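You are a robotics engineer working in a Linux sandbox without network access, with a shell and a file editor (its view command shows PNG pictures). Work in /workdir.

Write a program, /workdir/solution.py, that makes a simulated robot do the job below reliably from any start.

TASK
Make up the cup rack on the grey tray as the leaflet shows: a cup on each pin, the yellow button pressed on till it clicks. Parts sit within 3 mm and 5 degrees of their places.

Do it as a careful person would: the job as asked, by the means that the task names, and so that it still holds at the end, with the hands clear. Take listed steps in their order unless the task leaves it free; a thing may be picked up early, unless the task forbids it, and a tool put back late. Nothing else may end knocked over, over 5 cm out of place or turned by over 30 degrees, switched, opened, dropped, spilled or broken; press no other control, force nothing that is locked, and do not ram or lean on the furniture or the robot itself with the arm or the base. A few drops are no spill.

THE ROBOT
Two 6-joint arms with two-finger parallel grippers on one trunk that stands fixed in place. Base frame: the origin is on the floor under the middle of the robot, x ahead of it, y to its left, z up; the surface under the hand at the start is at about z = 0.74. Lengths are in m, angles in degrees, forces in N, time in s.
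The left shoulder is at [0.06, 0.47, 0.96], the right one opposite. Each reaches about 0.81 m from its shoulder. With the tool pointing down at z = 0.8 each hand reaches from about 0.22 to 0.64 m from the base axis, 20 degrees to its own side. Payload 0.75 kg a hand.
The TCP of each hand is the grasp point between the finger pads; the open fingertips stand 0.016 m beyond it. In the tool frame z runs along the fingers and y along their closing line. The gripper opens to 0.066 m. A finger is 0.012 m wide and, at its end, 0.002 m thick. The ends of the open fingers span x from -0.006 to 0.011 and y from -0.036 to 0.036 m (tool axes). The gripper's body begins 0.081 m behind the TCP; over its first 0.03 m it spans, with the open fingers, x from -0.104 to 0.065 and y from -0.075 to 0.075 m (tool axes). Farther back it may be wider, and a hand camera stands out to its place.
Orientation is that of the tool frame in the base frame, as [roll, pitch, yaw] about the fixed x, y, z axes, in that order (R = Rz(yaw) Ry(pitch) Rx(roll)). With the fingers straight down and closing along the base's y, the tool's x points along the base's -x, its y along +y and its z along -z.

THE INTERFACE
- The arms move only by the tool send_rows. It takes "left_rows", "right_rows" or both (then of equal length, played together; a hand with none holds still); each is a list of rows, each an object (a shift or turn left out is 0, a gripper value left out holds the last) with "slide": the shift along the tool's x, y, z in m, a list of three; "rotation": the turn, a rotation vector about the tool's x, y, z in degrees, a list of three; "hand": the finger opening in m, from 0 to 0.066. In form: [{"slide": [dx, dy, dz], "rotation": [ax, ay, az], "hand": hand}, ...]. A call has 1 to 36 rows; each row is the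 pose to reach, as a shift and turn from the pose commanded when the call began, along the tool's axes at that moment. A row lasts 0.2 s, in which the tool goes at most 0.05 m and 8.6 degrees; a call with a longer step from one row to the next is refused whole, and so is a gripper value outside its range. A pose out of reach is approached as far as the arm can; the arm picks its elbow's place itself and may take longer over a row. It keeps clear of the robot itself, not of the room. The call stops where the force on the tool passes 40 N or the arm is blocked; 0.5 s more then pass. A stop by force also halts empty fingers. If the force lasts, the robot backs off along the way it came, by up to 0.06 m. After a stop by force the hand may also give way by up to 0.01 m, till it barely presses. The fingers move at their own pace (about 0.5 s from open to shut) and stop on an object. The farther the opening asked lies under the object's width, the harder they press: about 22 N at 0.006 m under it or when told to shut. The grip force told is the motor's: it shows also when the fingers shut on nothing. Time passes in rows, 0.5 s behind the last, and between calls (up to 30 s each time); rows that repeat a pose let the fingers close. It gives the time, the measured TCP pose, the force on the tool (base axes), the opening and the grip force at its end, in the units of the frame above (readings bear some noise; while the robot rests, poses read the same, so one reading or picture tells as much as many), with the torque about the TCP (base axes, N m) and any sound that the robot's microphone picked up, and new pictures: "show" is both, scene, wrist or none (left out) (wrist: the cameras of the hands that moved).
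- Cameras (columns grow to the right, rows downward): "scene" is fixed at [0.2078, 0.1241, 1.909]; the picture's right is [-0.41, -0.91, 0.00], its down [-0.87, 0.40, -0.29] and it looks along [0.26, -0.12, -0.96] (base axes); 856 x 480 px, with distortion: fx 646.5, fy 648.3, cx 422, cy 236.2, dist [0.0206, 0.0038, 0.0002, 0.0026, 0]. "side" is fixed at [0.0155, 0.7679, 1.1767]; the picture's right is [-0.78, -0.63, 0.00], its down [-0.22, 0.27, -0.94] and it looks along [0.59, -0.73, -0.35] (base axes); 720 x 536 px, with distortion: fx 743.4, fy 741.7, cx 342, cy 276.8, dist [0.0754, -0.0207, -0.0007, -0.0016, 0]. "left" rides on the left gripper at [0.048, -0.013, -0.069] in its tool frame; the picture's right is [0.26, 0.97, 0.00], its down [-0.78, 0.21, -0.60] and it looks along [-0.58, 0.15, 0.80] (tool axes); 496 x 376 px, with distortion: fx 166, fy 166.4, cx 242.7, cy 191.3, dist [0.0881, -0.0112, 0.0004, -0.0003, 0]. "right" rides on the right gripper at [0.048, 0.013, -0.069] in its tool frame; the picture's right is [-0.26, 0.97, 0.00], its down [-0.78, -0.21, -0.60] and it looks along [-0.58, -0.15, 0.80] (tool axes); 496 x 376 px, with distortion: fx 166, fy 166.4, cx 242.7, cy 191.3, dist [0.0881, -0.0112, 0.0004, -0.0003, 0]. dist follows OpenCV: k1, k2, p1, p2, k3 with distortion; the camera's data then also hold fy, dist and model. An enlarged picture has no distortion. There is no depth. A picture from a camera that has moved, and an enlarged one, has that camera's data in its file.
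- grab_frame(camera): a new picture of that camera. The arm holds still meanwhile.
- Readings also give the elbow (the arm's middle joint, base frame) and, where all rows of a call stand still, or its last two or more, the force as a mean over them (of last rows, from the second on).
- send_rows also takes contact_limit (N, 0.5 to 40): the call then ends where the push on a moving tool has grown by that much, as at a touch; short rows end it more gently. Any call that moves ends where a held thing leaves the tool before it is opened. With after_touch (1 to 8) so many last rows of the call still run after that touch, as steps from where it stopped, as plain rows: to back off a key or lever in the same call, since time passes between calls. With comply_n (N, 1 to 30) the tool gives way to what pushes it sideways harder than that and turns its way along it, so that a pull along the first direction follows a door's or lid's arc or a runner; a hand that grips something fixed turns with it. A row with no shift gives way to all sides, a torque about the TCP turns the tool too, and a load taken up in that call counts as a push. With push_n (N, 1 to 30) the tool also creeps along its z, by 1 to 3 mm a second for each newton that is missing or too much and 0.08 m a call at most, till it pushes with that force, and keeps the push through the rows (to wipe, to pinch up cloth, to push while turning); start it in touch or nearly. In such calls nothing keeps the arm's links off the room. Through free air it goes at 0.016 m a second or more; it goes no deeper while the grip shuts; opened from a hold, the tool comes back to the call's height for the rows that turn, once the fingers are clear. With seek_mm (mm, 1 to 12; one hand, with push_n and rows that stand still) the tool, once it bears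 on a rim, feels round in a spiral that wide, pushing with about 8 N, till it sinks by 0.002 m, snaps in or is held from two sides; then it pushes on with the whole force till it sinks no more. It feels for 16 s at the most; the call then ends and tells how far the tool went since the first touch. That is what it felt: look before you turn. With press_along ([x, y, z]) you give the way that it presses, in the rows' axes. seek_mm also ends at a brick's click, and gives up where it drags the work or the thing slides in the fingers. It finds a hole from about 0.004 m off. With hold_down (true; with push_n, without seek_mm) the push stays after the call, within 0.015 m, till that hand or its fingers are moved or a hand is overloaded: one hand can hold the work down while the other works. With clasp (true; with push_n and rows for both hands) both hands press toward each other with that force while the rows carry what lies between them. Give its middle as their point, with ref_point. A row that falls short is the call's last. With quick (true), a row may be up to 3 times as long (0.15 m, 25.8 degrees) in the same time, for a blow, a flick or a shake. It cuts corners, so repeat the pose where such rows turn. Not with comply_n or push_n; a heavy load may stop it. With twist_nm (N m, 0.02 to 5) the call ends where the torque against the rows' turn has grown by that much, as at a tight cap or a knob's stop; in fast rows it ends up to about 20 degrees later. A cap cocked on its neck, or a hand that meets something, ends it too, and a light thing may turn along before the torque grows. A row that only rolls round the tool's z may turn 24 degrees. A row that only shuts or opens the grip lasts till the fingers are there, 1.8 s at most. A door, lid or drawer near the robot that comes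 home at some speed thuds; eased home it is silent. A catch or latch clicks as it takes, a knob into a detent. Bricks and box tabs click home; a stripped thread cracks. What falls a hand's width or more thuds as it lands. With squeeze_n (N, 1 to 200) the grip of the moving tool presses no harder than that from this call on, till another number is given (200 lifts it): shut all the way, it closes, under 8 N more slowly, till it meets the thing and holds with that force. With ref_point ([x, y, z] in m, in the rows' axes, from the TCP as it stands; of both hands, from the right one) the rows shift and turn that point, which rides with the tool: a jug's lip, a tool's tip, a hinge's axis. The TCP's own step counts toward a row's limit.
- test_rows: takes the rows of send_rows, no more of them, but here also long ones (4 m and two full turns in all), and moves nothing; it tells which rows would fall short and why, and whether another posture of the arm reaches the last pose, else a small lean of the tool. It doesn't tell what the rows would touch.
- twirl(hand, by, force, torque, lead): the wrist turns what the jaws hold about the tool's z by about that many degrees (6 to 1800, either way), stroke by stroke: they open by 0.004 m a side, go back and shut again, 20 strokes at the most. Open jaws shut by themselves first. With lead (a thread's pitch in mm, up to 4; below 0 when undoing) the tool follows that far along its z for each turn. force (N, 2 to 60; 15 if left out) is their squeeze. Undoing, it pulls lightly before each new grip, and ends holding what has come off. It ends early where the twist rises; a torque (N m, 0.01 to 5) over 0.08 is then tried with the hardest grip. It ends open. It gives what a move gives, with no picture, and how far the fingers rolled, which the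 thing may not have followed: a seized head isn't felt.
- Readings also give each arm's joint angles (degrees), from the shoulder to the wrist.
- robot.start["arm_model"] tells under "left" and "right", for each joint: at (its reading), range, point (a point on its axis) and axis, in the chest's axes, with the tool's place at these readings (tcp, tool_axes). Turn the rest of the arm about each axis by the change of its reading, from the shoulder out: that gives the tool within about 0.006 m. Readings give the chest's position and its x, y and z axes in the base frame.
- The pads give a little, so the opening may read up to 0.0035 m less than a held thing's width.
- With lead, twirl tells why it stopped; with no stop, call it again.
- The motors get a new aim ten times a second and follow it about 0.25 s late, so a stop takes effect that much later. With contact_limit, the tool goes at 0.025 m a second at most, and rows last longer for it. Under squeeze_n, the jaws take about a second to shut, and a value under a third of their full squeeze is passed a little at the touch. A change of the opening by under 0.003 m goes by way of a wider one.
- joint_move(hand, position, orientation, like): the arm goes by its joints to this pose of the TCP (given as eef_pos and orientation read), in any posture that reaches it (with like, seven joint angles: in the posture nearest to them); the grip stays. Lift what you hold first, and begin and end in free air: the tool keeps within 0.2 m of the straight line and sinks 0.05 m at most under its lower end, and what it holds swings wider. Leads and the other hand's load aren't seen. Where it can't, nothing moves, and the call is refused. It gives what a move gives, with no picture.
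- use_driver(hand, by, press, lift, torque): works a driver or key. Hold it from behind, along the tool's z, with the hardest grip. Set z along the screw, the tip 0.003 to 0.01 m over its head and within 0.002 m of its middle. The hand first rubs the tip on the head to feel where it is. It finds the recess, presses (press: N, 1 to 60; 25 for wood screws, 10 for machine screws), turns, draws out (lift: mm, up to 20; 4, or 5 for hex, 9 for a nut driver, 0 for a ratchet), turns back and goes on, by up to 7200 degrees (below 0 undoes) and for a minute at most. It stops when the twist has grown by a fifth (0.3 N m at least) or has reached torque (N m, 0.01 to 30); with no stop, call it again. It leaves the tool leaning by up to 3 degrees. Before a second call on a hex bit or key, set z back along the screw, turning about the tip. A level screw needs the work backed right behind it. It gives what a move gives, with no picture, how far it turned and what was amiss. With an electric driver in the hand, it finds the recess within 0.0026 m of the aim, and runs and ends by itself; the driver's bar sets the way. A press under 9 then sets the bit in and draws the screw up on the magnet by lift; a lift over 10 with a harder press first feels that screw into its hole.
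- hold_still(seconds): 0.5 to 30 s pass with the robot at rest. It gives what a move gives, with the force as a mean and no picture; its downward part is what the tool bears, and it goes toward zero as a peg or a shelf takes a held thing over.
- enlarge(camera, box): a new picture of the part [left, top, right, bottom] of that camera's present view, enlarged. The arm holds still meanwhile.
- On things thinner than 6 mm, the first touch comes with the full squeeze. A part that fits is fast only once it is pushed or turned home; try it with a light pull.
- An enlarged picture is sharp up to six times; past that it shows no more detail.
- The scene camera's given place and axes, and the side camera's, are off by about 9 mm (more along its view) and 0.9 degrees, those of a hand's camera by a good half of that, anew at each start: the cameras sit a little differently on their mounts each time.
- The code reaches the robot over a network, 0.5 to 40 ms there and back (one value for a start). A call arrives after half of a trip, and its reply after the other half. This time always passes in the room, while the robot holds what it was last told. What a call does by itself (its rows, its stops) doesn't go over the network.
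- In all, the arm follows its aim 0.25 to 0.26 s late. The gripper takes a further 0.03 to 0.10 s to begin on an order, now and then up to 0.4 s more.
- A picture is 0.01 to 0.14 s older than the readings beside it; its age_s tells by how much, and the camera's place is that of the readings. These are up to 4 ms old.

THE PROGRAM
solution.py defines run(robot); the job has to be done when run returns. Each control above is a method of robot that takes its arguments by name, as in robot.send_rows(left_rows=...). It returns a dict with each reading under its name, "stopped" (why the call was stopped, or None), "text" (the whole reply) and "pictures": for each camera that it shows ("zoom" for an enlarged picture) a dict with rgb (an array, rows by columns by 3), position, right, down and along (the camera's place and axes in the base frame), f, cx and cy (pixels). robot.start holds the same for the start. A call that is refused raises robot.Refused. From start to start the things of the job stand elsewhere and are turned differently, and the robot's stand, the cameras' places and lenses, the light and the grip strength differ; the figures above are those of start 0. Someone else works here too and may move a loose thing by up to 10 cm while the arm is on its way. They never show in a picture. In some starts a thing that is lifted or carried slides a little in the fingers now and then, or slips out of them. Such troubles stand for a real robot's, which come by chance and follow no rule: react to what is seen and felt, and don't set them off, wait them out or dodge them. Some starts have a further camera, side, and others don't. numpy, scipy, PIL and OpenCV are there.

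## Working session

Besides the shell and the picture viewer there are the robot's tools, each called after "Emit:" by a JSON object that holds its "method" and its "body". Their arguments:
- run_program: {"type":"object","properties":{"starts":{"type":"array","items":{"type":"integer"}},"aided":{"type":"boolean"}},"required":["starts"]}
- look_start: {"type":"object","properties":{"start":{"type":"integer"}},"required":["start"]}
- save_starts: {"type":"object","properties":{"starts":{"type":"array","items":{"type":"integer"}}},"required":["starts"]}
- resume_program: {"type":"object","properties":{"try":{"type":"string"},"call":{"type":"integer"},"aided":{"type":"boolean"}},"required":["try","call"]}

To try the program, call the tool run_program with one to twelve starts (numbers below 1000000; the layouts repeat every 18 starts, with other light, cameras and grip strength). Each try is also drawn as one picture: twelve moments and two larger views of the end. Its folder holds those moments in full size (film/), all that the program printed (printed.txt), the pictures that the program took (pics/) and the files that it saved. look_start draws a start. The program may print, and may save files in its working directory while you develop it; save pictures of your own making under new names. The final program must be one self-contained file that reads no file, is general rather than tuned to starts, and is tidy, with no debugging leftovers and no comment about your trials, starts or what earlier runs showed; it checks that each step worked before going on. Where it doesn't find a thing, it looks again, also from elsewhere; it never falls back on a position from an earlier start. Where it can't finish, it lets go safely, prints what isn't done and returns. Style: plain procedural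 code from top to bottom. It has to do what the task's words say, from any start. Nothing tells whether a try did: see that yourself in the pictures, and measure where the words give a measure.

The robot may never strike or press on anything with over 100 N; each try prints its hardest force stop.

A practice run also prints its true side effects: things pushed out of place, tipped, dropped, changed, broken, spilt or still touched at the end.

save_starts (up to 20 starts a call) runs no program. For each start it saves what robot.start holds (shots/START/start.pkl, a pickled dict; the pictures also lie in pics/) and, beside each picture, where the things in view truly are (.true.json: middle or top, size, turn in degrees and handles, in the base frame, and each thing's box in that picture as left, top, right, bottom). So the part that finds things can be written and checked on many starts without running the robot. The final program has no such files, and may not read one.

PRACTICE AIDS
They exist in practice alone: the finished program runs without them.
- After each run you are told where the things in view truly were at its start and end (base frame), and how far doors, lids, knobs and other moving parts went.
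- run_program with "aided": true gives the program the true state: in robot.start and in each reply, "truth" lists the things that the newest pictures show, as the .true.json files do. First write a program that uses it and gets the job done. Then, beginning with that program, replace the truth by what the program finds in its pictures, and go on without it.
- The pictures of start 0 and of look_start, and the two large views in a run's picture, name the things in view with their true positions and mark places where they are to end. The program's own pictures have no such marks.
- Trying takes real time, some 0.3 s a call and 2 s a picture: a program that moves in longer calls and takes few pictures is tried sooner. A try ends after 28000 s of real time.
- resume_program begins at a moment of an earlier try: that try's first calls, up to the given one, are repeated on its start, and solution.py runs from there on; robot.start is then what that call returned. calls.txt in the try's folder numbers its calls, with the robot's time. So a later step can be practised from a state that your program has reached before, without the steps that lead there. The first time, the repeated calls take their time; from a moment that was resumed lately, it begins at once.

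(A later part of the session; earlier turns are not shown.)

```bash
cd /workdir && cat src/c_fit.py src/d_arms.py
```

```text
# ---------------------------------------------------------------- fitting shapes to pictures
# BODIES holds everything that has a pose: parts, hands, fingers and cameras. A body's pose
# is given in the frame of its parent, or in the room's if it has none.

BODIES = {}


def add_body(name, kind, frame, parent=None):
    BODIES[name] = {"kind": kind, "pose": frame, "parent": parent}


def lineage(name):
    return [] if name is None else [name] + lineage(BODIES[name]["parent"])


def where(name):
    body = BODIES[name]
    return body["pose"] if body["parent"] is None else where(body["parent"]) @ body["pose"]


def attach(name, parent, frame=None):
    """Lets a body ride on another, from the pose in the room that it has or is given."""
    frame = where(name) if frame is None else frame
    BODIES[name].update(parent=parent, pose=frame if parent is None else inverse(where(parent)) @ frame)


def named(kind):
    return [name for name, body in BODIES.items() if body["kind"] == kind]


def camera_pose(picture):
    left, _, right = np.linalg.svd(np.c_[picture["right"], picture["down"], picture["along"]])
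    return pose(picture["position"], left @ right)


def make_view(picture, camera):
    """A picture made ready for fitting; camera names the body that took it."""
    image = cv2.GaussianBlur(picture["rgb"].astype(np.float32), (0, 0), 0.7)
    image *= 110 / max(np.percentile(image, 80), 25)
    return {"image": image, "camera": camera, "size": np.array(image.shape[1::-1]),
            "f": np.array([picture["f"], picture.get("fy", picture["f"])]),
            "centre": np.array([picture["cx"], picture["cy"]]), "dist": picture.get("dist", np.zeros(5))}


def project(view, points):
    """Pixels of points given in the camera's frame; far outside for those that it cannot see."""
    flat = points[..., :2] / np.maximum(points[..., 2:], 1e-4)
    x, y = flat[..., 0], flat[..., 1]
    r2 = np.minimum(x * x + y * y, 4.0)
    k1, k2, p1, p2, k3 = view["dist"]
    bent = flat * (1 + r2 * (k1 + r2 * (k2 + r2 * k3)))[..., None]
    bent += np.stack([2 * p1 * x * y + p2 * (r2 + 2 * x * x), p1 * (r2 + 2 * y * y) + 2 * p2 * x * y], -1) \
        * (r2 < 4.0)[..., None]
    return np.clip(bent * view["f"] + view["centre"], -9999, 9999)


def in_picture(view, pixels, border=3):
    return ((pixels > border) & (pixels < view["size"] - 1 - border)).all(-1)


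def colours(image, pixels):
    flat = pixels.reshape(-1, 2).astype(np.float32)
    flat = np.vstack([flat, np.zeros((-len(flat) % 512, 2), np.float32)]).reshape(-1, 512, 2)
    found = cv2.remap(image, flat, None, cv2.INTER_LINEAR, borderMode=cv2.BORDER_REPLICATE)
    return found.reshape(-1, *image.shape[2:])[:pixels.size // 2].reshape(pixels.shape[:-1] + image.shape[2:])


def edges_seen_from(kind, eye):
    """The edges of a shape that face an eye, outlines included, in the shape's frame."""
    form = SHAPES[kind]
    rows = [form["edges"]]
    reach = max(length(eye[:2]), 1e-6)
    for r0, z0, r1, z1 in form["flanks"]:
        slope = (r0 - r1) / (z1 - z0)
        cosine = (r0 * MM - slope * (eye[2] - z0 * MM)) / reach
        if abs(cosine) < 0.95:
            for sign in (1, -1):
                angle = np.arctan2(eye[1], eye[0]) + sign * np.arccos(cosine)
                out = np.array([np.cos(angle), np.sin(angle), 0])
                rows.append(line(r0 * out + z0 * UP, r1 * out + z1 * UP, unit(eye), bright=-form["contrast"] * out,
                                 spacing=2))
    rows = np.vstack(rows)
    toward = unit(eye - rows[:, :3])
    return rows[np.maximum((toward * rows[:, 6:9]).sum(1), (toward * rows[:, 9:12]).sum(1)) > 0.08]


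def hidden(camera, points, owner):
    """Which points of the room lie behind some body, or within a hair of the outline of another."""
    out = np.zeros(len(points), bool)
    eye = where(camera)[:3, 3]
    for name, body in BODIES.items():
        if body["kind"] not in SHAPES or name == BODIES[camera]["parent"]:
            continue
        into = inverse(where(name))
        start = carry(into, eye)
        rays = carry(into, points) - start
        span = length(rays)
        grow = -0.4 * MM if name == owner else 1.5 * MM if name[:4] in ("left", "righ") else 0.3 * MM
        short = 1 - (0 if name == owner else 2.5 * MM) / span
        for part in SHAPES[body["kind"]]["solids"]:
            along = np.clip(rays @ (part["middle"] - start) / span ** 2, 0, 1)
            near = np.flatnonzero(~out & (length(start + along[:, None] * rays - part["middle"])
                                          < part["radius"] + 2 * MM))
            if len(near) == 0:
                continue
            planes = part["planes"]
            rate = rays[near] @ planes[:, :3].T
            rate[rate == 0] = 1e-12
            cross = (grow - planes[:, 3] - planes[:, :3] @ start) / rate
            enter = np.where(rate < 0, cross, 0).max(1)
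            leave = np.where(rate > 0, cross, 1).min(1)
            out[near] = enter < np.minimum(leave, short[near])
    return out


def samples(view, name):
    """The edge rows of a body that a view should show, thinned to one in about three pixels."""
    frame, camera = where(name), where(view["camera"])
    rows = edges_seen_from(BODIES[name]["kind"], carry(inverse(frame), camera[:3, 3]))
    into = inverse(camera) @ frame
    pixels = project(view, carry(into, rows[:, :3]))
    apart = length(project(view, carry(into, rows[:, :3] + rows[:, 3:6] * rows[:, 16:])) - pixels)
    stride = np.clip(np.floor(3 / (apart + 1e-6)), 1, 4)
    rows[:, 15] *= np.minimum(apart * stride / 3, 1.5)
    rows = rows[in_picture(view, pixels) & (np.arange(len(rows)) % stride == 0)]
    return rows[~hidden(view["camera"], carry(frame, rows[:, :3]), name)]


def in_image(view, into, rows):
    """Camera points, pixels, unit normals and the side that should be brighter, for edge rows."""
    points = carry(into, rows[:, :3])
    pixels = project(view, points)
    along = unit(project(view, points + 2e-4 * rows[:, 3:6] @ into[:3, :3].T) - pixels)
    normals = np.c_[-along[:, 1], along[:, 0]]
    brighter = project(view, points + 2e-4 * rows[:, 12:15] @ into[:3, :3].T) - pixels
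    return points, pixels, normals, np.sign((brighter * normals).sum(1))


def find_edges(view, pixels, normals, signs, reach):
    """How far along each normal the likeliest edge lies, and how clear it is (0 to 1)."""
    count = int(np.ceil(reach * 1.5)) + 2
    steps = np.arange(-count, count + 1)
    along = np.c_[normals[:, 1], -normals[:, 0]]
    grid = pixels[:, None] + steps[:, None] * normals[:, None]
    profile = sum(colours(view["image"], grid + side * along[:, None]) for side in (-1, 0, 1)) / 3
    slope = (profile[:, 2:] - profile[:, :-2]) / 2
    strength = length(slope) / np.sqrt(3) * np.sqrt(60 / (profile[:, 1:-1].mean(2) + 10))
    inner = strength[:, 1:-1]
    peak = (inner >= strength[:, :-2]) & (inner > strength[:, 2:])
    peak &= slope[:, 1:-1].sum(2) * signs[:, None] >= 0
    clear = np.clip(inner - 0.7, 0, None)
    clear = peak * clear / (clear + 2.5)
    best = (clear * np.exp(-0.5 * (steps[2:-2] / reach) ** 2)).argmax(1)
    index = np.arange(len(best))
    before, at, after = (strength[index, best + k] for k in range(3))
    offset = steps[2:-2][best] + np.clip(0.5 * (before - after) / np.minimum(before - 2 * at + after, -1e-6), -1, 1)
    return offset, clear[index, best] * in_picture(view, pixels + offset[:, None] * normals, 2)


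def slack(shift, angle):
    """How far a pose may be off, as a covariance: mm and degrees, one figure or one for each axis."""
    return np.diag((np.r_[np.broadcast_to(shift, 3) * MM, np.radians(np.broadcast_to(angle, 3))] + 1e-6) ** 2)


def slack_about(name, frame, spread):
    """A body's slack, where it is known for shifts and turns in another frame of the room."""
    local = inverse(frame) @ where(name)
    back = local[:3, :3].T
    change = np.block([[back, back @ np.cross(np.eye(3), local[:3, 3]).T], [np.zeros((3, 3)), back]])
    return change @ spread @ change.T


def edge_terms(view, name, rows, target, normals, free):
    """The pixel errors of a body's edges and how they change with the poses of the free bodies."""
    camera = where(view["camera"])
    room = carry(where(name), rows[:, :3])
    points = carry(inverse(camera), room)
    pull = normals * view["f"] / points[:, 2:]
    pull = np.c_[pull, -(pull * points[:, :2]).sum(1) / points[:, 2]] @ camera[:3, :3].T
    jacobian = np.zeros((len(rows), 6 * len(free)))
    for k, body in enumerate(free):
        sign = (body in lineage(name)) - (body in lineage(view["camera"]))
        if sign:
            frame = where(body)
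            jacobian[:, 6 * k:6 * k + 6] = sign * np.c_[pull @ frame[:3, :3],
                                                        np.cross(room - frame[:3, 3], pull) @ frame[:3, :3]]
    return ((project(view, points) - target) * normals).sum(1), jacobian


def fit(views, names, free, reaches=(4, 3, 2, 1.5, 1.5), anchors=None):
    """Moves the free bodies, within their slack, till the edges of the named ones match the views.

    Gives for each named body the weight of its edges that should show and the share that was found,
    and the slack that remains for the first free body.
    """
    anchors = {name: (anchors or {}).get(name, BODIES[name]["pose"]) for name in free}
    hessian = stiffness = np.linalg.inv(block_diag(*free.values())) if free else np.eye(6)
    for number, reach in enumerate(reaches):
        if number % 3 == 0:
            sets = [(view, name, samples(view, name)) for view in views for name in names]
            sets = [entry for entry in sets if len(entry[2])]
        found = []
        for view, name, rows in sets:
            _, pixels, normals, signs = in_image(view, inverse(where(view["camera"])) @ where(name), rows)
            offset, clear = find_edges(view, pixels, normals, signs, reach)
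            found.append((view, name, rows, pixels + offset[:, None] * normals, normals, clear))
        for _ in range(2 if free else 0):
            hessian = stiffness.copy()
            gradient = stiffness @ np.concatenate([untwist(inverse(anchors[n]) @ BODIES[n]["pose"]) for n in free])
            for view, name, rows, target, normals, clear in found:
                error, jacobian = edge_terms(view, name, rows, target, normals, free)
                weight = 0.5 * rows[:, 15] * clear / (1 + (error / (0.6 * reach)) ** 2) ** 2 / max(0.5 * reach, 1)
                hessian += jacobian.T @ (jacobian * weight[:, None])
                gradient += jacobian.T @ (weight * error)
            for name, step in zip(free, np.linalg.solve(hessian, -gradient).reshape(-1, 6)):
                BODIES[name]["pose"] = BODIES[name]["pose"] @ twist(step)
    totals = {name: np.zeros(2) for name in names}
    for view, name, rows, target, normals, clear in found:
        error = edge_terms(view, name, rows, target, normals, {})[0]
        totals[name] += rows[:, 15].sum(), rows[:, 15] @ (np.minimum(2 * clear, 1) * np.exp(-(error / 1.3) ** 2))
    matches = {name: (shown, matched / max(shown, 1e-6)) for name, (shown, matched) in totals.items()}
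    return matches, np.linalg.inv(hessian)[:6, :6]


def overall(matches):
    shown, share = np.array(list(matches.values())).T
    return shown @ share / (shown.sum() + 3)


def edge_maps(view, blur):
    """For each of twelve directions, how near a clear edge lies that brightens that way."""
    if ("maps", blur) not in view:
        image = view["image"]
        across, down = (cv2.Sobel(image, -1, *order, scale=1 / 8) for order in ((1, 0), (0, 1)))
        size = np.sqrt((across ** 2 + down ** 2).mean(2) * 60 / (image.mean(2) + 10))
        angle = np.arctan2(down.sum(2), across.sum(2))
        clear = np.clip(size - 0.9, 0, None)
        clear = clear / (clear + 2.5) * (size / (cv2.dilate(size, np.ones((3, 3))) + 1e-6)) ** 2
        disc = cv2.getStructuringElement(cv2.MORPH_ELLIPSE, (2 * blur - 1, 2 * blur - 1))
        maps = np.array([cv2.GaussianBlur(cv2.dilate(clear * np.clip(np.cos(angle - k * np.pi / 6), 0, 1) ** 8, disc),
                                          (0, 0), 0.5 * blur) for k in range(12)], np.float32)
        view["maps", blur] = np.concatenate([maps, np.maximum(maps, np.roll(maps, 6, 0))])
    return view["maps", blur]


def edge_scores(view, pixels, normals, signs, weights, blur):
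    """The mean edge match of each set of pixels; the last axis but one runs along a set."""
    normals = normals * np.where(signs < 0, -1, 1)[..., None]
    layer = np.round(np.arctan2(normals[..., 1], normals[..., 0]) * 6 / np.pi).astype(int) % 12 + 12 * (signs == 0)
    spots = np.clip(np.round(pixels).astype(int), 0, view["size"] - 1)
    match = edge_maps(view, blur)[layer, spots[..., 1], spots[..., 0]] * in_picture(view, pixels, 1)
    return (match * weights).sum(-1) / weights.sum(-1)


def search(view, names, body, spread, count, tries):
    """The likeliest distinct poses of a body that may be off by the given slack."""
    camera, frame = inverse(where(view["camera"])), where(body)
    sets = [(name, samples(view, name)) for name in names]
    seen = [in_image(view, camera @ where(name), rows) + (rows[:, 15],) for name, rows in sets if len(rows)]
    if not seen:
        return []
    columns = [np.concatenate(column) for column in zip(*seen)]
    points, first, normals, signs, weights = (column[::len(column) // 200 + 1] for column in columns)
    root = np.linalg.cholesky(spread).T

    def rate(steps, blur):
        moves = twist(steps @ root)
        moves = camera @ frame @ (inverse(moves) if body in lineage(view["camera"]) else moves) @ inverse(camera @ frame)
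        pixels = project(view, carry(moves.astype(np.float32), points.astype(np.float32)))
        return edge_scores(view, pixels, normals, signs, weights, blur) - 0.002 * (steps ** 2).sum(1), pixels

    shift = np.median(length(rate(RANDOM.normal(size=(30, 6)), 2)[1] - first))
    blur = 2 if shift < 7 else 4
    steps = RANDOM.normal(size=(tries, 6)) * RANDOM.choice((0.6, 1, 1.5), (tries, 1))
    scores, pixels = map(np.concatenate, zip(*[rate(part, blur) for part in np.array_split(steps, tries // 1000 + 1)]))
    seeds = []
    for _ in range(3 * count):
        top = scores.argmax()
        step = steps[top]
        scores[length(pixels[:, ::8] - pixels[top, ::8]).mean(1) < 1.5 * blur] = -1
        for size, sharp in ((0.4, blur), (0.2, 2), (0.1, 2)):
            near = step + np.vstack([np.zeros(6), size * RANDOM.normal(size=(120, 6))])
            rating, spots = rate(near, sharp)
            step = near[rating.argmax()]
        seeds.append((rating.max(), step, spots[rating.argmax()]))
    best = []
    for _, step, spots in sorted(seeds, key=lambda seed: -seed[0]):
        if all(length(spots - other).mean() > 2 for _, other in best):
            best.append((BODIES[body]["pose"] @ twist(step @ root), spots))
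    return [frame for frame, _ in best[:count]]


def locate(views, names, free, enough=0.7, count=2, tries=2000):
    """Like fit, but where that matches poorly, the first free body is also sought farther off."""
    anchors = {name: BODIES[name]["pose"] for name in free}
    body = next(iter(free))

    def attempt(seed):
        for name in free:
            BODIES[name]["pose"] = seed if name == body else anchors[name]
        matches, left = fit(views, names, free, anchors=anchors)
        step = untwist(inverse(anchors[body]) @ BODIES[body]["pose"])
        rating = overall(matches) - 0.002 * step @ np.linalg.solve(free[body], step)
        poses = {name: BODIES[name]["pose"] for name in free}
        for name in free:
            BODIES[name]["pose"] = anchors[name]
        return rating, matches, left, poses

    results = [attempt(anchors[body])]
    if results[0][0] < enough:
        results += [attempt(seed) for seed in search(views[0], names, body, free[body], count, tries)]
    _, matches, left, poses = max(results, key=lambda result: result[0])
    for name in free:
        BODIES[name]["pose"] = poses[name]
    return matches, left


# ---------------------------------------------------------------- the arms
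# A hand is not quite where it is read. For each arm a Kalman filter learns, from the hand's own
# pictures, 24 numbers: the room's shift, six joint offsets, the hand's shift, and a local rest.
# The joints also trail their aims, by a learnt amount that depends on the way that they last moved.

SHOULDER = {"left": np.array([0.06, 0.47, 0.96]), "right": np.array([0.06, -0.47, 0.96])}
UPPER_ARM, FOREARM, HAND_LENGTH, CRANK = 0.30594, 0.3, 0.1997, 11.31
LOWEST = np.array([-150, -75, 23, -150, 12, -165])
HIGHEST = np.array([150, 67.5, 165, 150, 121, 165])
PLAY = np.array([0.22, 0.75, 0.33, 0.15, 0.22, 0.3])
GIVE = np.array([1.3, 0.42, 0.25, 1.5, 1.0, 3.0])
MIDDLE = pose((0.5, 0, TABLE))
LOCAL = slack(1.5, 0.35)
OPEN = 0.066
READING = {}
ARMS = {}


def arm_chain(hand, joints):
    """The elbow, the wrist and the tool's pose for joint angles."""
    swing, lift, bend, *wrist_angles = np.moveaxis(joints, -1, 0)
    elbow = SHOULDER[hand] + UPPER_ARM * turn("ZY", swing, lift + CRANK)[..., 2]
    forearm = turn("ZY", swing, lift + bend)
    wrist = elbow + FOREARM * forearm[..., 2]
    axes = forearm @ turn("ZYZ", *wrist_angles)
    return elbow, wrist, pose(wrist + HAND_LENGTH * axes[..., 2], axes)


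def arm_joints(hand, frame):
    """The joint angles for a tool's pose; beyond reach the elbow comes out straight."""
    wrist = frame[..., :3, 3] - HAND_LENGTH * frame[..., :3, 2] - SHOULDER[hand]
    swing = np.degrees(np.arctan2(wrist[..., 1], wrist[..., 0]))
    bend = np.arccos(np.clip((length(wrist) ** 2 - UPPER_ARM ** 2 - FOREARM ** 2) / (2 * UPPER_ARM * FOREARM), -1, 1))
    upper = np.degrees(np.arctan2(length(wrist[..., :2]), wrist[..., 2])
                       - np.arctan2(FOREARM * np.sin(bend), UPPER_ARM + FOREARM * np.cos(bend)))
    rest = turn("ZY", swing, upper + np.degrees(bend)).swapaxes(-1, -2) @ frame[..., :3, :3]
    wrist_angles = np.degrees([np.arctan2(rest[..., 1, 2], rest[..., 0, 2]), np.arccos(np.clip(rest[..., 2, 2], -1, 1)),
                               np.arctan2(rest[..., 2, 1], -rest[..., 2, 0])])
    return np.stack([swing, upper - CRANK, np.degrees(bend) + CRANK, *wrist_angles], -1)


def error_parts(errors):
    return (MIDDLE @ twist(errors[..., :6]) @ inverse(MIDDLE), errors[..., 6:12],
            twist(errors[..., 12:18] + errors[..., 18:]))


def true_pose(hand, joints, errors=None):
    room, offsets, mount = error_parts(ARMS[hand]["errors"] if errors is None else errors)
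    return room @ arm_chain(hand, joints + offsets)[2] @ mount


def joints_for(hand, frame):
    """What the joints have to read for the hand to be truly at a pose."""
    room, offsets, mount = error_parts(ARMS[hand]["errors"])
    return arm_joints(hand, inverse(room) @ frame @ inverse(mount)) - offsets


def leeway(hand, joints):
    """How many degrees the joints are from the nearest limit, or from a stretched elbow."""
    room = np.minimum(joints - LOWEST, HIGHEST - joints).min(-1)
    return np.minimum(room, joints[..., 2] + ARMS[hand]["errors"][8] - LOWEST[2])


def sensitivity(hand, joints):
    """How the hand's pose changes with each of the 24 errors."""
    moved = true_pose(hand, joints, ARMS[hand]["errors"] + 1e-4 * np.eye(24))
    return untwist(inverse(true_pose(hand, joints)) @ moved).T / 1e-4


def hand_slack(hand):
    rates = sensitivity(hand, ARMS[hand]["joints"])
    return rates @ ARMS[hand]["doubt"] @ rates.T


def learn(hand, seen, left):
    """Takes in that the hand was seen at a pose, with that slack left."""
    arm = ARMS[hand]
    before = hand_slack(hand)
    gain = arm["doubt"] @ sensitivity(hand, arm["joints"]).T @ np.linalg.inv(before)
    for _ in range(3):
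        arm["errors"] = arm["errors"] + gain @ untwist(inverse(true_pose(hand, arm["joints"])) @ seen)
    arm["doubt"] = arm["doubt"] - gain @ (before - left) @ gain.T
    BODIES[hand]["pose"] = true_pose(hand, arm["joints"])


def loosen(hand, share):
    """Forgets a share of the local error, as the arm moves on or its load changes."""
    arm = ARMS[hand]
    keep = np.r_[np.ones(18), np.full(6, 1 - share)]
    arm["errors"] = arm["errors"] * keep
    arm["doubt"] = arm["doubt"] * np.outer(keep, keep) + block_diag(np.zeros((18, 18)), (1 - (1 - share) ** 2) * LOCAL)


def read_pose(hand):
    return pose(READING[hand + "_eef_pos"], turn("xyz", *READING[hand + "_orientation"]))


def take(reply):
    """Notes the readings of a reply."""
    READING.update(reply)
    for hand, arm in ARMS.items():
        joints = arm_joints(hand, read_pose(hand))
        loosen(hand, 1 - np.exp(-np.abs(joints - arm["joints"]).max() / 25))
        arm["joints"] = joints
        BODIES[hand]["pose"] = true_pose(hand, joints)
        for finger, side in (("+", 1), ("-", -1)):
            BODIES[hand + finger]["pose"] = pose((0, side * READING[hand + "_grip_width"] / 2, 0))
    return reply


def set_up_arms(robot):
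    READING.update(robot.start)
    for hand in HANDS:
        frame = read_pose(hand)
        ARMS[hand] = {"joints": arm_joints(hand, frame), "aim": frame, "errors": np.zeros(24), "holds": None, "bears": 0,
                      "lag": np.array([0, 0.55, 0, 0, 0.22, 0]), "way": np.zeros(6),
                      "doubt": block_diag(slack((12, 12, 3), (0.3, 0.3, 0.8)), np.diag([1, 4, 6, 9, 9, 9]),
                                          slack(1.5, 0.6), LOCAL)}
        add_body(hand, hand, frame)
        add_body(hand + " camera", None, inverse(frame) @ camera_pose(robot.start["pictures"][hand]), hand)
        for finger in "+-":
            add_body(hand + finger, "finger" + finger, pose(), hand)
        rates = sensitivity(hand, np.array([0, 30, 70, 0, 60, 0]))[:3] * (np.arange(24) // 6 == 1)
        doubt = ARMS[hand]["doubt"]
        doubt -= doubt @ rates.T @ np.linalg.solve(rates @ doubt @ rates.T + (9 * MM) ** 2 * np.eye(3), rates @ doubt)
    take(robot.start)


def send(robot, hand, aims, width=None, **options):
    """Plays the aims as rows; tells whether they all ran."""
    arm = ARMS[hand]
    for first in range(0, len(aims), 36):
        part = aims[first:first + 36]
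        rows = [{"slide": step[:3].tolist(), "rotation": np.degrees(step[3:]).tolist()}
                for step in untwist(inverse(arm["aim"]) @ part)]
        if width is not None:
            rows = [dict(row, hand=float(np.clip(width, 0, OPEN))) for row in rows]
        reply = take(robot.send_rows(**{hand + "_rows": rows}, **options))
        arm["aim"] = part[-1]
        if reply["stopped"]:
            arm["aim"] = read_pose(hand)
            arm["way"] = np.zeros(6)
            return False
    return True


def sag(hand, joints):
    """How far the joints give way under the weight that the hand is to bear; below zero it presses down."""
    heights = arm_chain(hand, joints + 0.01 * np.eye(7, 6))[2][:, 2, 3]
    return GIVE * ARMS[hand]["bears"] * (heights[6] - heights[:6]) / np.radians(0.01)


def follow(robot, hand, path, pace=0.04, width=None, free=True, **options):
    """Goes through a list of joint angles; `free` says that the hand ends in free air."""
    arm = ARMS[hand]
    here, way, aims = arm["joints"], arm["way"], [arm["aim"]]
    aimed = arm_joints(hand, arm["aim"])
    for joints in path:
        way = np.where(np.abs(joints - here) > 0.04, np.sign(joints - here), way)
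        goal = joints - arm["lag"] + way * PLAY - sag(hand, joints)
        steps = np.linspace(aimed, goal, 21)
        ends = arm_chain(hand, steps)[2]
        sizes = untwist(inverse(ends[:-1]) @ ends[1:])
        count = int(20 * max(length(sizes[:, :3]).max() / pace, length(sizes[:, 3:]).max() / min(0.13, 4 * pace))) + 1
        aims += list(arm_chain(hand, np.linspace(aimed, goal, count + 1)[1:])[2])
        here, aimed = joints, goal
    before = arm["joints"]
    ran = send(robot, hand, np.array(aims[1:] + aims[-1:]), width, **options)
    if ran:
        arm["way"] = way
    if ran and free:
        moved = np.abs(arm["joints"] - before) > 0.3
        arm["lag"] = arm["lag"] + np.where(moved, 0.7, 0.5) * (arm["joints"] - here)
    return ran


def straight(hand, start, goal, spacing=0.012):
    """Joint angles along the straight line between two poses of the hand."""
    step = untwist(inverse(start) @ goal)
    count = int(max(length(step[:3]) / spacing, length(step[3:]) / 0.07)) + 1
    return joints_for(hand, start @ twist(np.linspace(0, 1, count + 1)[1:, None] * step))


def glide(robot, hand, goal, pace=0.015, **options):
    return follow(robot, hand, straight(hand, where(hand), goal, 0.8 * pace), pace, **options)


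def set_grip(robot, hand, width, **options):
    send(robot, hand, np.array([ARMS[hand]["aim"]] * 2), width, **options)
    return READING[hand + "_grip_width"]


def tool_axes(azimuth, lean, roll=0):
    """The fingers point down, leaning toward the azimuth, with the camera underneath."""
    return turn("ZXY", azimuth, roll, 180 - np.asarray(lean))


def bearing(hand, place):
    return heading(np.asarray(place) - SHOULDER[hand])
```

```bash
cd /workdir && cat src/e_look.py src/g_plan.py
```

```text
# ---------------------------------------------------------------- looking with a hand's camera

def zoomed(robot, camera, view, points, least=2.0, most=3.0):
    """An enlarged view of the part of a view in which the given points of the room lie."""
    pixels = project(view, carry(inverse(where(view["camera"])), points))
    pixels = np.clip(pixels, 0, view["size"])
    half = view["size"] / np.clip((view["size"] / (np.ptp(pixels, axis=0) + 16)).min(), least, most) / 2
    middle = np.clip((pixels.min(0) + pixels.max(0)) / 2, half, view["size"] - half)
    corners = [int(round(value)) for value in (*(middle - half), *(middle + half))]
    return make_view(take(robot.enlarge(camera=camera, box=corners))["pictures"]["zoom"], view["camera"])


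def hand_views(robot, hand, points=None):
    views = [make_view(take(robot.grab_frame(camera=hand))["pictures"][hand], hand + " camera")]
    if points is not None:
        views.append(zoomed(robot, hand, views[0], points))
    return views


def fit_camera_to_fingers(view, hand):
    """Finds how the camera sits on the hand from the outline of the open fingers."""
    fingers = [hand + "+", hand + "-"]
    view = dict(view, image=np.maximum(view["image"], np.percentile(view["image"], 24, axis=(0, 1)).astype(np.float32)))
    return overall(locate([view], fingers, {hand + " camera": slack(4.5, 0.4)}, 0.93, 4, 10000)[0])


def standing():
    """The things that are not part of the robot and not in a hand."""
    return [name for name in BODIES if BODIES[name]["kind"] in SHAPES and lineage(name)[-1] not in HANDS]


def sight(hand, views, loose=None, **effort):
    """Finds the hand's true pose among the things around it; `loose` ones may be farther off."""
    names = [name for name in standing() if name not in ("leaflet", "stand") and len(samples(views[0], name)) > 8]
    if not names:
        return {}
    before = {name: BODIES[name]["pose"] for name in names + [hand]}
    free = {hand: hand_slack(hand) + slack(0.3, 0.08)}
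    for name in names:
        if name != "tray":
            give = 0.3 if BODIES[name]["parent"] else 1.2
            free[name] = slack((give, give, 0), (0, 0, 0.3 * give))
    free.update({name: spread for name, spread in (loose or {}).items() if name in names})
    matches, left = locate(views, names, free, **effort)
    if overall(matches) < 0.4:
        for name in before:
            BODIES[name]["pose"] = before[name]
        return {}
    learn(hand, where(hand), left + slack(0.2, 0.05))
    return matches


# ---------------------------------------------------------------- keeping clear, and choosing grips

def skin(solids, spacing):
    """Points all over the faces of some solids."""
    points = []
    for part in solids:
        for triangle in part["corners"][ConvexHull(part["corners"]).simplices]:
            count = int(2 * length(triangle - np.roll(triangle, 1, 0)).max() / spacing) + 1
            mix = [(a, b, count - a - b) for a in range(count + 1) for b in range(count + 1 - a)]
            points.append(np.array(mix) / count @ triangle)
    points = np.vstack([part["corners"] for part in solids] + points)
    return points[np.unique(np.round(points / spacing), axis=0, return_index=True)[1]]


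SKINS = {kind: skin(SHAPES[kind]["solids"], (14 if kind in HANDS else 8) * MM)
         for kind in ("left", "right", "finger+", "finger-", "bar", "pin", "cup", "button")}


def gap(points, spare=(), reach=0.05):
    """For each set of points, how far it is from the nearest standing thing."""
    flat = points.reshape(-1, 3).astype(np.float32)
    least = np.minimum(4 * (flat[:, 2] - TABLE), reach)
    low = np.flatnonzero(flat[:, 2] < TABLE + 0.33)
    x, y, z = flat[low].T.copy()
    for name in standing():
        if name in spare:
            continue
        frame, solids = where(name), SHAPES[BODIES[name]["kind"]]["solids"]
        corners = carry(frame, np.vstack([part["corners"] for part in solids]))
        start, end = corners.min(0) - reach, corners.max(0) + reach
        near = low[(z < end[2]) & (x > start[0]) & (x < end[0]) & (y > start[1]) & (y < end[1])]
        local = carry(inverse(frame), flat[near])
        for part in solids if len(near) else ():
            least[near] = np.minimum(least[near], (local @ part["planes"][:, :3].T + part["planes"][:, 3]).max(1))
    return least.reshape(points.shape[:-1]).min(-1)


def clearance(hand, joints, width, spare=()):
    """For each set of joint angles, the room that arm, hand and load have; the fingers may touch `spare`."""
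    frames = true_pose(hand, joints)
    elbow, wrist, _ = arm_chain(hand, joints)
    forearm = np.linspace(elbow, wrist, 10).swapaxes(0, 1)
    near = [SKINS["finger+"] + (0, width / 2, 0), SKINS["finger-"] - (0, width / 2, 0)]
    load = ARMS[hand]["holds"]
    if load:
        near.append(carry(BODIES[load]["pose"], SKINS[BODIES[load]["kind"]]))
    return np.minimum.reduce([gap(carry(frames, np.vstack(near)), spare), gap(carry(frames, SKINS[hand])) - 4 * MM,
                              gap(forearm, reach=0.09) - 0.045])


def leg_costs(hand, starts, ends, width, count):
    """What straight moves of the joints cost, by their length and by how near they come to things."""
    joints = np.linspace(starts, ends, count)
    frames = true_pose(hand, joints.reshape(-1, 6)).reshape(count, -1, 4, 4)
    room = clearance(hand, joints.reshape(-1, 6), width).reshape(count, -1)
    load = ARMS[hand]["holds"]
    lowest = (frames @ BODIES[load]["pose"] if load else frames)[..., 2, 3]
    toll = 1 + 12 * np.clip(1 - room / 0.035, 0, 2) ** 2 + 3 * np.clip((TABLE + 0.13 - lowest) / 0.05, 0, 1)
    steps = length(np.diff(frames[..., :3, 3], axis=0)) + 0.001 * np.abs(ends - starts).max(-1) / count
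    least = np.minimum(np.minimum(room[0], room[-1]) - 2 * MM, 8 * MM)
    return (steps * (toll[1:] + toll[:-1]) / 2).sum(0) + 100 * (room.min(0) < least) + 100 * (room[-1] < -2 * MM)


def ways_out(hand, joints, width):
    """The cheapest few stops above and behind a pose, with what it costs to get there."""
    frame = true_pose(hand, joints)
    inward = unit((SHOULDER[hand] - frame[:3, 3]) * (1, 1, 0))
    shifts = [up * UP + back * inward + side * np.cross(UP, inward) for up in (0, 0.035, 0.075, 0.115, 0.16, 0.2)
              for back, side in ((0, 0), (0.03, 0), (0.07, 0), (0.13, 0), (0.06, 0.06), (0.06, -0.06))]
    stops = joints_for(hand, shifted(frame, np.array(shifts)))
    stops = np.vstack([joints, stops[leeway(hand, stops) > 0]])
    return stops, leg_costs(hand, np.broadcast_to(joints, stops.shape), stops, width, 9)


def travel(robot, hand, goal, width=None):
    """Takes the hand to a pose by a way that keeps clear of everything known."""
    opening = READING[hand + "_grip_width"] if width is None else max(width, READING[hand + "_grip_width"])
    start, end = ARMS[hand]["joints"], joints_for(hand, goal)
    (outs, out_costs), (ins, in_costs) = ways_out(hand, start, opening), ways_out(hand, end, opening)
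    first, second = np.indices((len(outs), len(ins))).reshape(2, -1)
    known = out_costs[first] + in_costs[second]
    places = [true_pose(hand, stops)[:, :3, 3] for stops in (outs, ins)]
    span = length(places[0][first] - places[1][second])
    lower = np.minimum(places[0][first, 2], places[1][second, 2])
    tried = np.unique(np.concatenate([np.argsort(known + span - liking * lower)[:6] for liking in (0, 2, 4, 8, 30)]))
    costs = known[tried] + leg_costs(hand, outs[first[tried]], ins[second[tried]], opening, 24)
    best = tried[costs.argmin()]
    if costs.min() > 100:
        return False
    return follow(robot, hand, [outs[first[best]], ins[second[best]], end], width=width)


def park(robot, hand):
    side = np.sign(SHOULDER[hand][1])
    goal = pose(SHOULDER[hand] + (0.09, 0.3 * side, 0.11), tool_axes(73 * side, 10))
    return length(where(hand)[:3, 3] - goal[:3, 3]) < 0.05 or travel(robot, hand, goal, OPEN)


# For each kind of part: its width, its height, the heights at which it may be held (the best
# first) and the opening to come to it with, all in mm, and its weight in N.
PARTS = {"bar": {"width": 40, "top": 18, "holds": (10,), "opening": 56, "weight": 6.5},
         "button": {"width": 26, "top": 16, "holds": (10,), "opening": 46, "weight": 0},
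         "pin": {"width": 16, "top": 143, "holds": (100, 112, 88, 122), "opening": 36, "weight": 0.6},
         "cup": {"width": 40, "top": 88, "holds": (76, 56), "opening": 58, "weight": 0.3}}
PADS = {"bar": 15, "button": 13, "pin": 9, "cup": 9}


def pad(kind):
    """The point between the fingers that is brought to a part's axis."""
    return pose(np.array([3.4, 0, PADS[kind]]) * MM)


def grip_pose(kind, axes, height, along=0):
    """The hand's pose in the frame of a part."""
    return pose(np.stack(np.broadcast_arrays(0, along, height), -1) * MM, axes) @ inverse(pad(kind))


def stand_off(kind, height):
    """The hand's step back along its fingers to where it is well clear of a part."""
    return pose((0, 0, -(PARTS[kind]["top"] - height + 38) * MM))


def reach_costs(hand, frames):
    joints = joints_for(hand, frames)
    room = leeway(hand, joints)
    return np.where(room > 0, 3 * np.exp(-room / 4) + np.clip(np.abs(joints[..., 3]) - 30, 0, None) / 40, np.inf)


def station_costs(hand, kind, frames, height, rise, spare, most=6):
    """What it costs to have the hand at each pose, with the way in along the fingers and the way up."""
    ways = np.stack([frames, frames @ stand_off(kind, height), raised(frames, rise)])
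    costs = reach_costs(hand, ways).max(0)
    order = np.argsort(costs)
    chosen = order[np.isfinite(costs[order])][:most]
    out = np.full(len(frames), np.inf)
    if len(chosen):
        ways = np.concatenate([ways, [frames @ twist(untwist(stand_off(kind, height)) / 2)]])[:, chosen]
        room = clearance(hand, joints_for(hand, ways).reshape(-1, 6), PARTS[kind]["opening"] * MM, spare)
        room = room.reshape(4, -1).min(0)
        out[chosen] = np.where(room > 1.5 * MM, costs[chosen] + 6 * np.exp(-room / (5 * MM)), np.inf)
    return out


def round_station(hand, name, place, rise, lean, height):
    """The best azimuth, and its cost, for holding a round part at a place."""
    kind = BODIES[name]["kind"]
    offsets = np.array([0, 10, -10, 20, -20, 32, -32, 45, -45, 60, -60, 78, -78])
    azimuths = bearing(hand, place) + offsets
    frames = pose(place) @ grip_pose(kind, tool_axes(azimuths, lean), height)
    before = dict(BODIES[name])
    attach(name, None, pose(place))
    costs = station_costs(hand, kind, frames, height, rise, [name], len(offsets)) + np.abs(offsets) / 100
    BODIES[name].update(before)
    return costs.min(), azimuths[costs.argmin()]


def plan_round(name, place, rise, hands=HANDS, origin=None):
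    """The cheapest way for one hand to take a round part and set it at a place, coming down by `rise`."""
    kind = BODIES[name]["kind"]
    origin = where(name)[:3, 3] if origin is None else origin
    best = {"cost": np.inf}
    options = [(abs(lean - 20) / 25 + max(lean - 33, 0) / 4 + 0.4 * rank, lean, height)
               for lean in (5, 12, 20, 27, 33, 39, 45) for rank, height in enumerate(PARTS[kind]["holds"])]
    for cost, lean, height in sorted(options):
        for hand in hands:
            if cost > best["cost"] - 0.3 or max(length((end - SHOULDER[hand])[:2]) for end in (origin, place)) \
                    > 0.61 + 0.21 * np.sin(np.radians(lean)):
                continue
            put_cost, put_azimuth = round_station(hand, name, place, rise, lean, height)
            if cost + put_cost < best["cost"]:
                take_cost, take_azimuth = round_station(hand, name, origin, 0.03, lean, height)
                if cost + put_cost + take_cost < best["cost"]:
                    best = {"cost": cost + put_cost + take_cost, "hand": hand, "name": name, "height": height,
                            "grip": grip_pose(kind, tool_axes(take_azimuth, lean), height),
                            "turn": put_azimuth - take_azimuth}
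    return best


def bar_grips():
    """Grips across the bar's middle, leaning along it and a little askew, with what that costs."""
    side, lean, skew, roll = np.meshgrid((90, -90), (10, 20, 28, 35, 40, 45), (-4, 0, 4), np.arange(-12, 13, 4))
    axes = turn("y", roll.ravel()) @ tool_axes((side + skew).ravel(), lean.ravel())
    costs = np.abs(lean - 20) / 25 + np.clip(lean - 35, 0, None) / 5 + skew ** 2 / 16 + roll ** 2 / 50
    return grip_pose("bar", axes, np.full(len(axes), 10)), costs.ravel()


def bar_hooks():
    """Poses in which the corners of the open fingertips stand in two of the bar's holes."""
    side, lean, along = (values.ravel() for values in np.meshgrid((0, 180), (15, 22, 28, 34, 40), (-105, -35, 35, 105)))
    frames = pose(np.c_[0 * along, along, 0 * along + 14] * MM, tool_axes(side, lean)) @ pose((-8.3 * MM, 0, -16 * MM))
    return frames, np.abs(lean - 22) / 25 + np.abs(along) / 70


def plan_bar(origin, goal, grips, costs, rise, most=12):
    """The cheapest of some grips for one hand to have on the bar at both poses."""
    before = dict(BODIES["bar"])
    best = {"cost": np.inf}
    for hand in HANDS:
        rough = costs + reach_costs(hand, origin @ grips) + reach_costs(hand, goal @ grips)
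        chosen = np.argsort(rough)[:most]
        total = costs[chosen]
        for frame in (origin, goal) if np.isfinite(rough.min()) else ():
            attach("bar", None, frame)
            total = total + station_costs(hand, "bar", frame @ grips[chosen], 10, rise, ["bar"], most)
        if np.isfinite(rough.min()) and total.min() < best["cost"]:
            best = {"cost": total.min(), "hand": hand, "name": "bar", "height": 10,
                    "grip": grips[chosen[total.argmin()]], "turn": 0}
    BODIES["bar"].update(before)
    return best


def plan_slide(goal, limit):
    """Where to slide the bar, and how, so that it can be taken to its goal for less than the limit."""
    origin = where("bar")
    x, y, yaw = (values.ravel() for values in np.meshgrid(np.arange(-0.12, 0.05, 0.008), np.arange(-0.15, 0.16, 0.025),
                                                         np.arange(-16, 17, 4)))
    steps = np.c_[x, y, np.zeros((len(x), 3)), np.radians(yaw)]
    ways = origin @ twist(np.linspace(0.25, 1, 4)[:, None, None] * steps)
    outline = SKINS["bar"][(np.abs(SKINS["bar"][:, 2] - 0.012) < 0.004)][::2]
    room = gap(carry(ways, outline), ["bar"])
    free = (room.min(0) > min(gap(carry(origin, outline)[None], ["bar"])[0] - MM, 9 * MM)) & (room[-1] > 11 * MM)
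    ends, toll = ways[-1, free], (8 * np.hypot(x, y) + np.abs(yaw) / 16 + 3 * np.exp(-room[-1] / 0.008))[free]
    grips, costs = bar_grips()
    rough = toll + np.min([(reach_costs(hand, ends[:, None] @ grips) + reach_costs(hand, goal @ grips) + costs).min(1)
                           for hand in HANDS], 0)
    best = {"cost": limit}
    for k in np.argsort(rough)[:25]:
        cost = toll[k] + plan_bar(ends[k], goal, grips, costs, 0.035)["cost"] if rough[k] < best["cost"] else np.inf
        if cost < best["cost"]:
            plan = plan_bar(origin, ends[k], *bar_hooks(), 0)
            if np.isfinite(plan["cost"]):
                best = dict(plan, cost=cost, end=ends[k])
    return best
```

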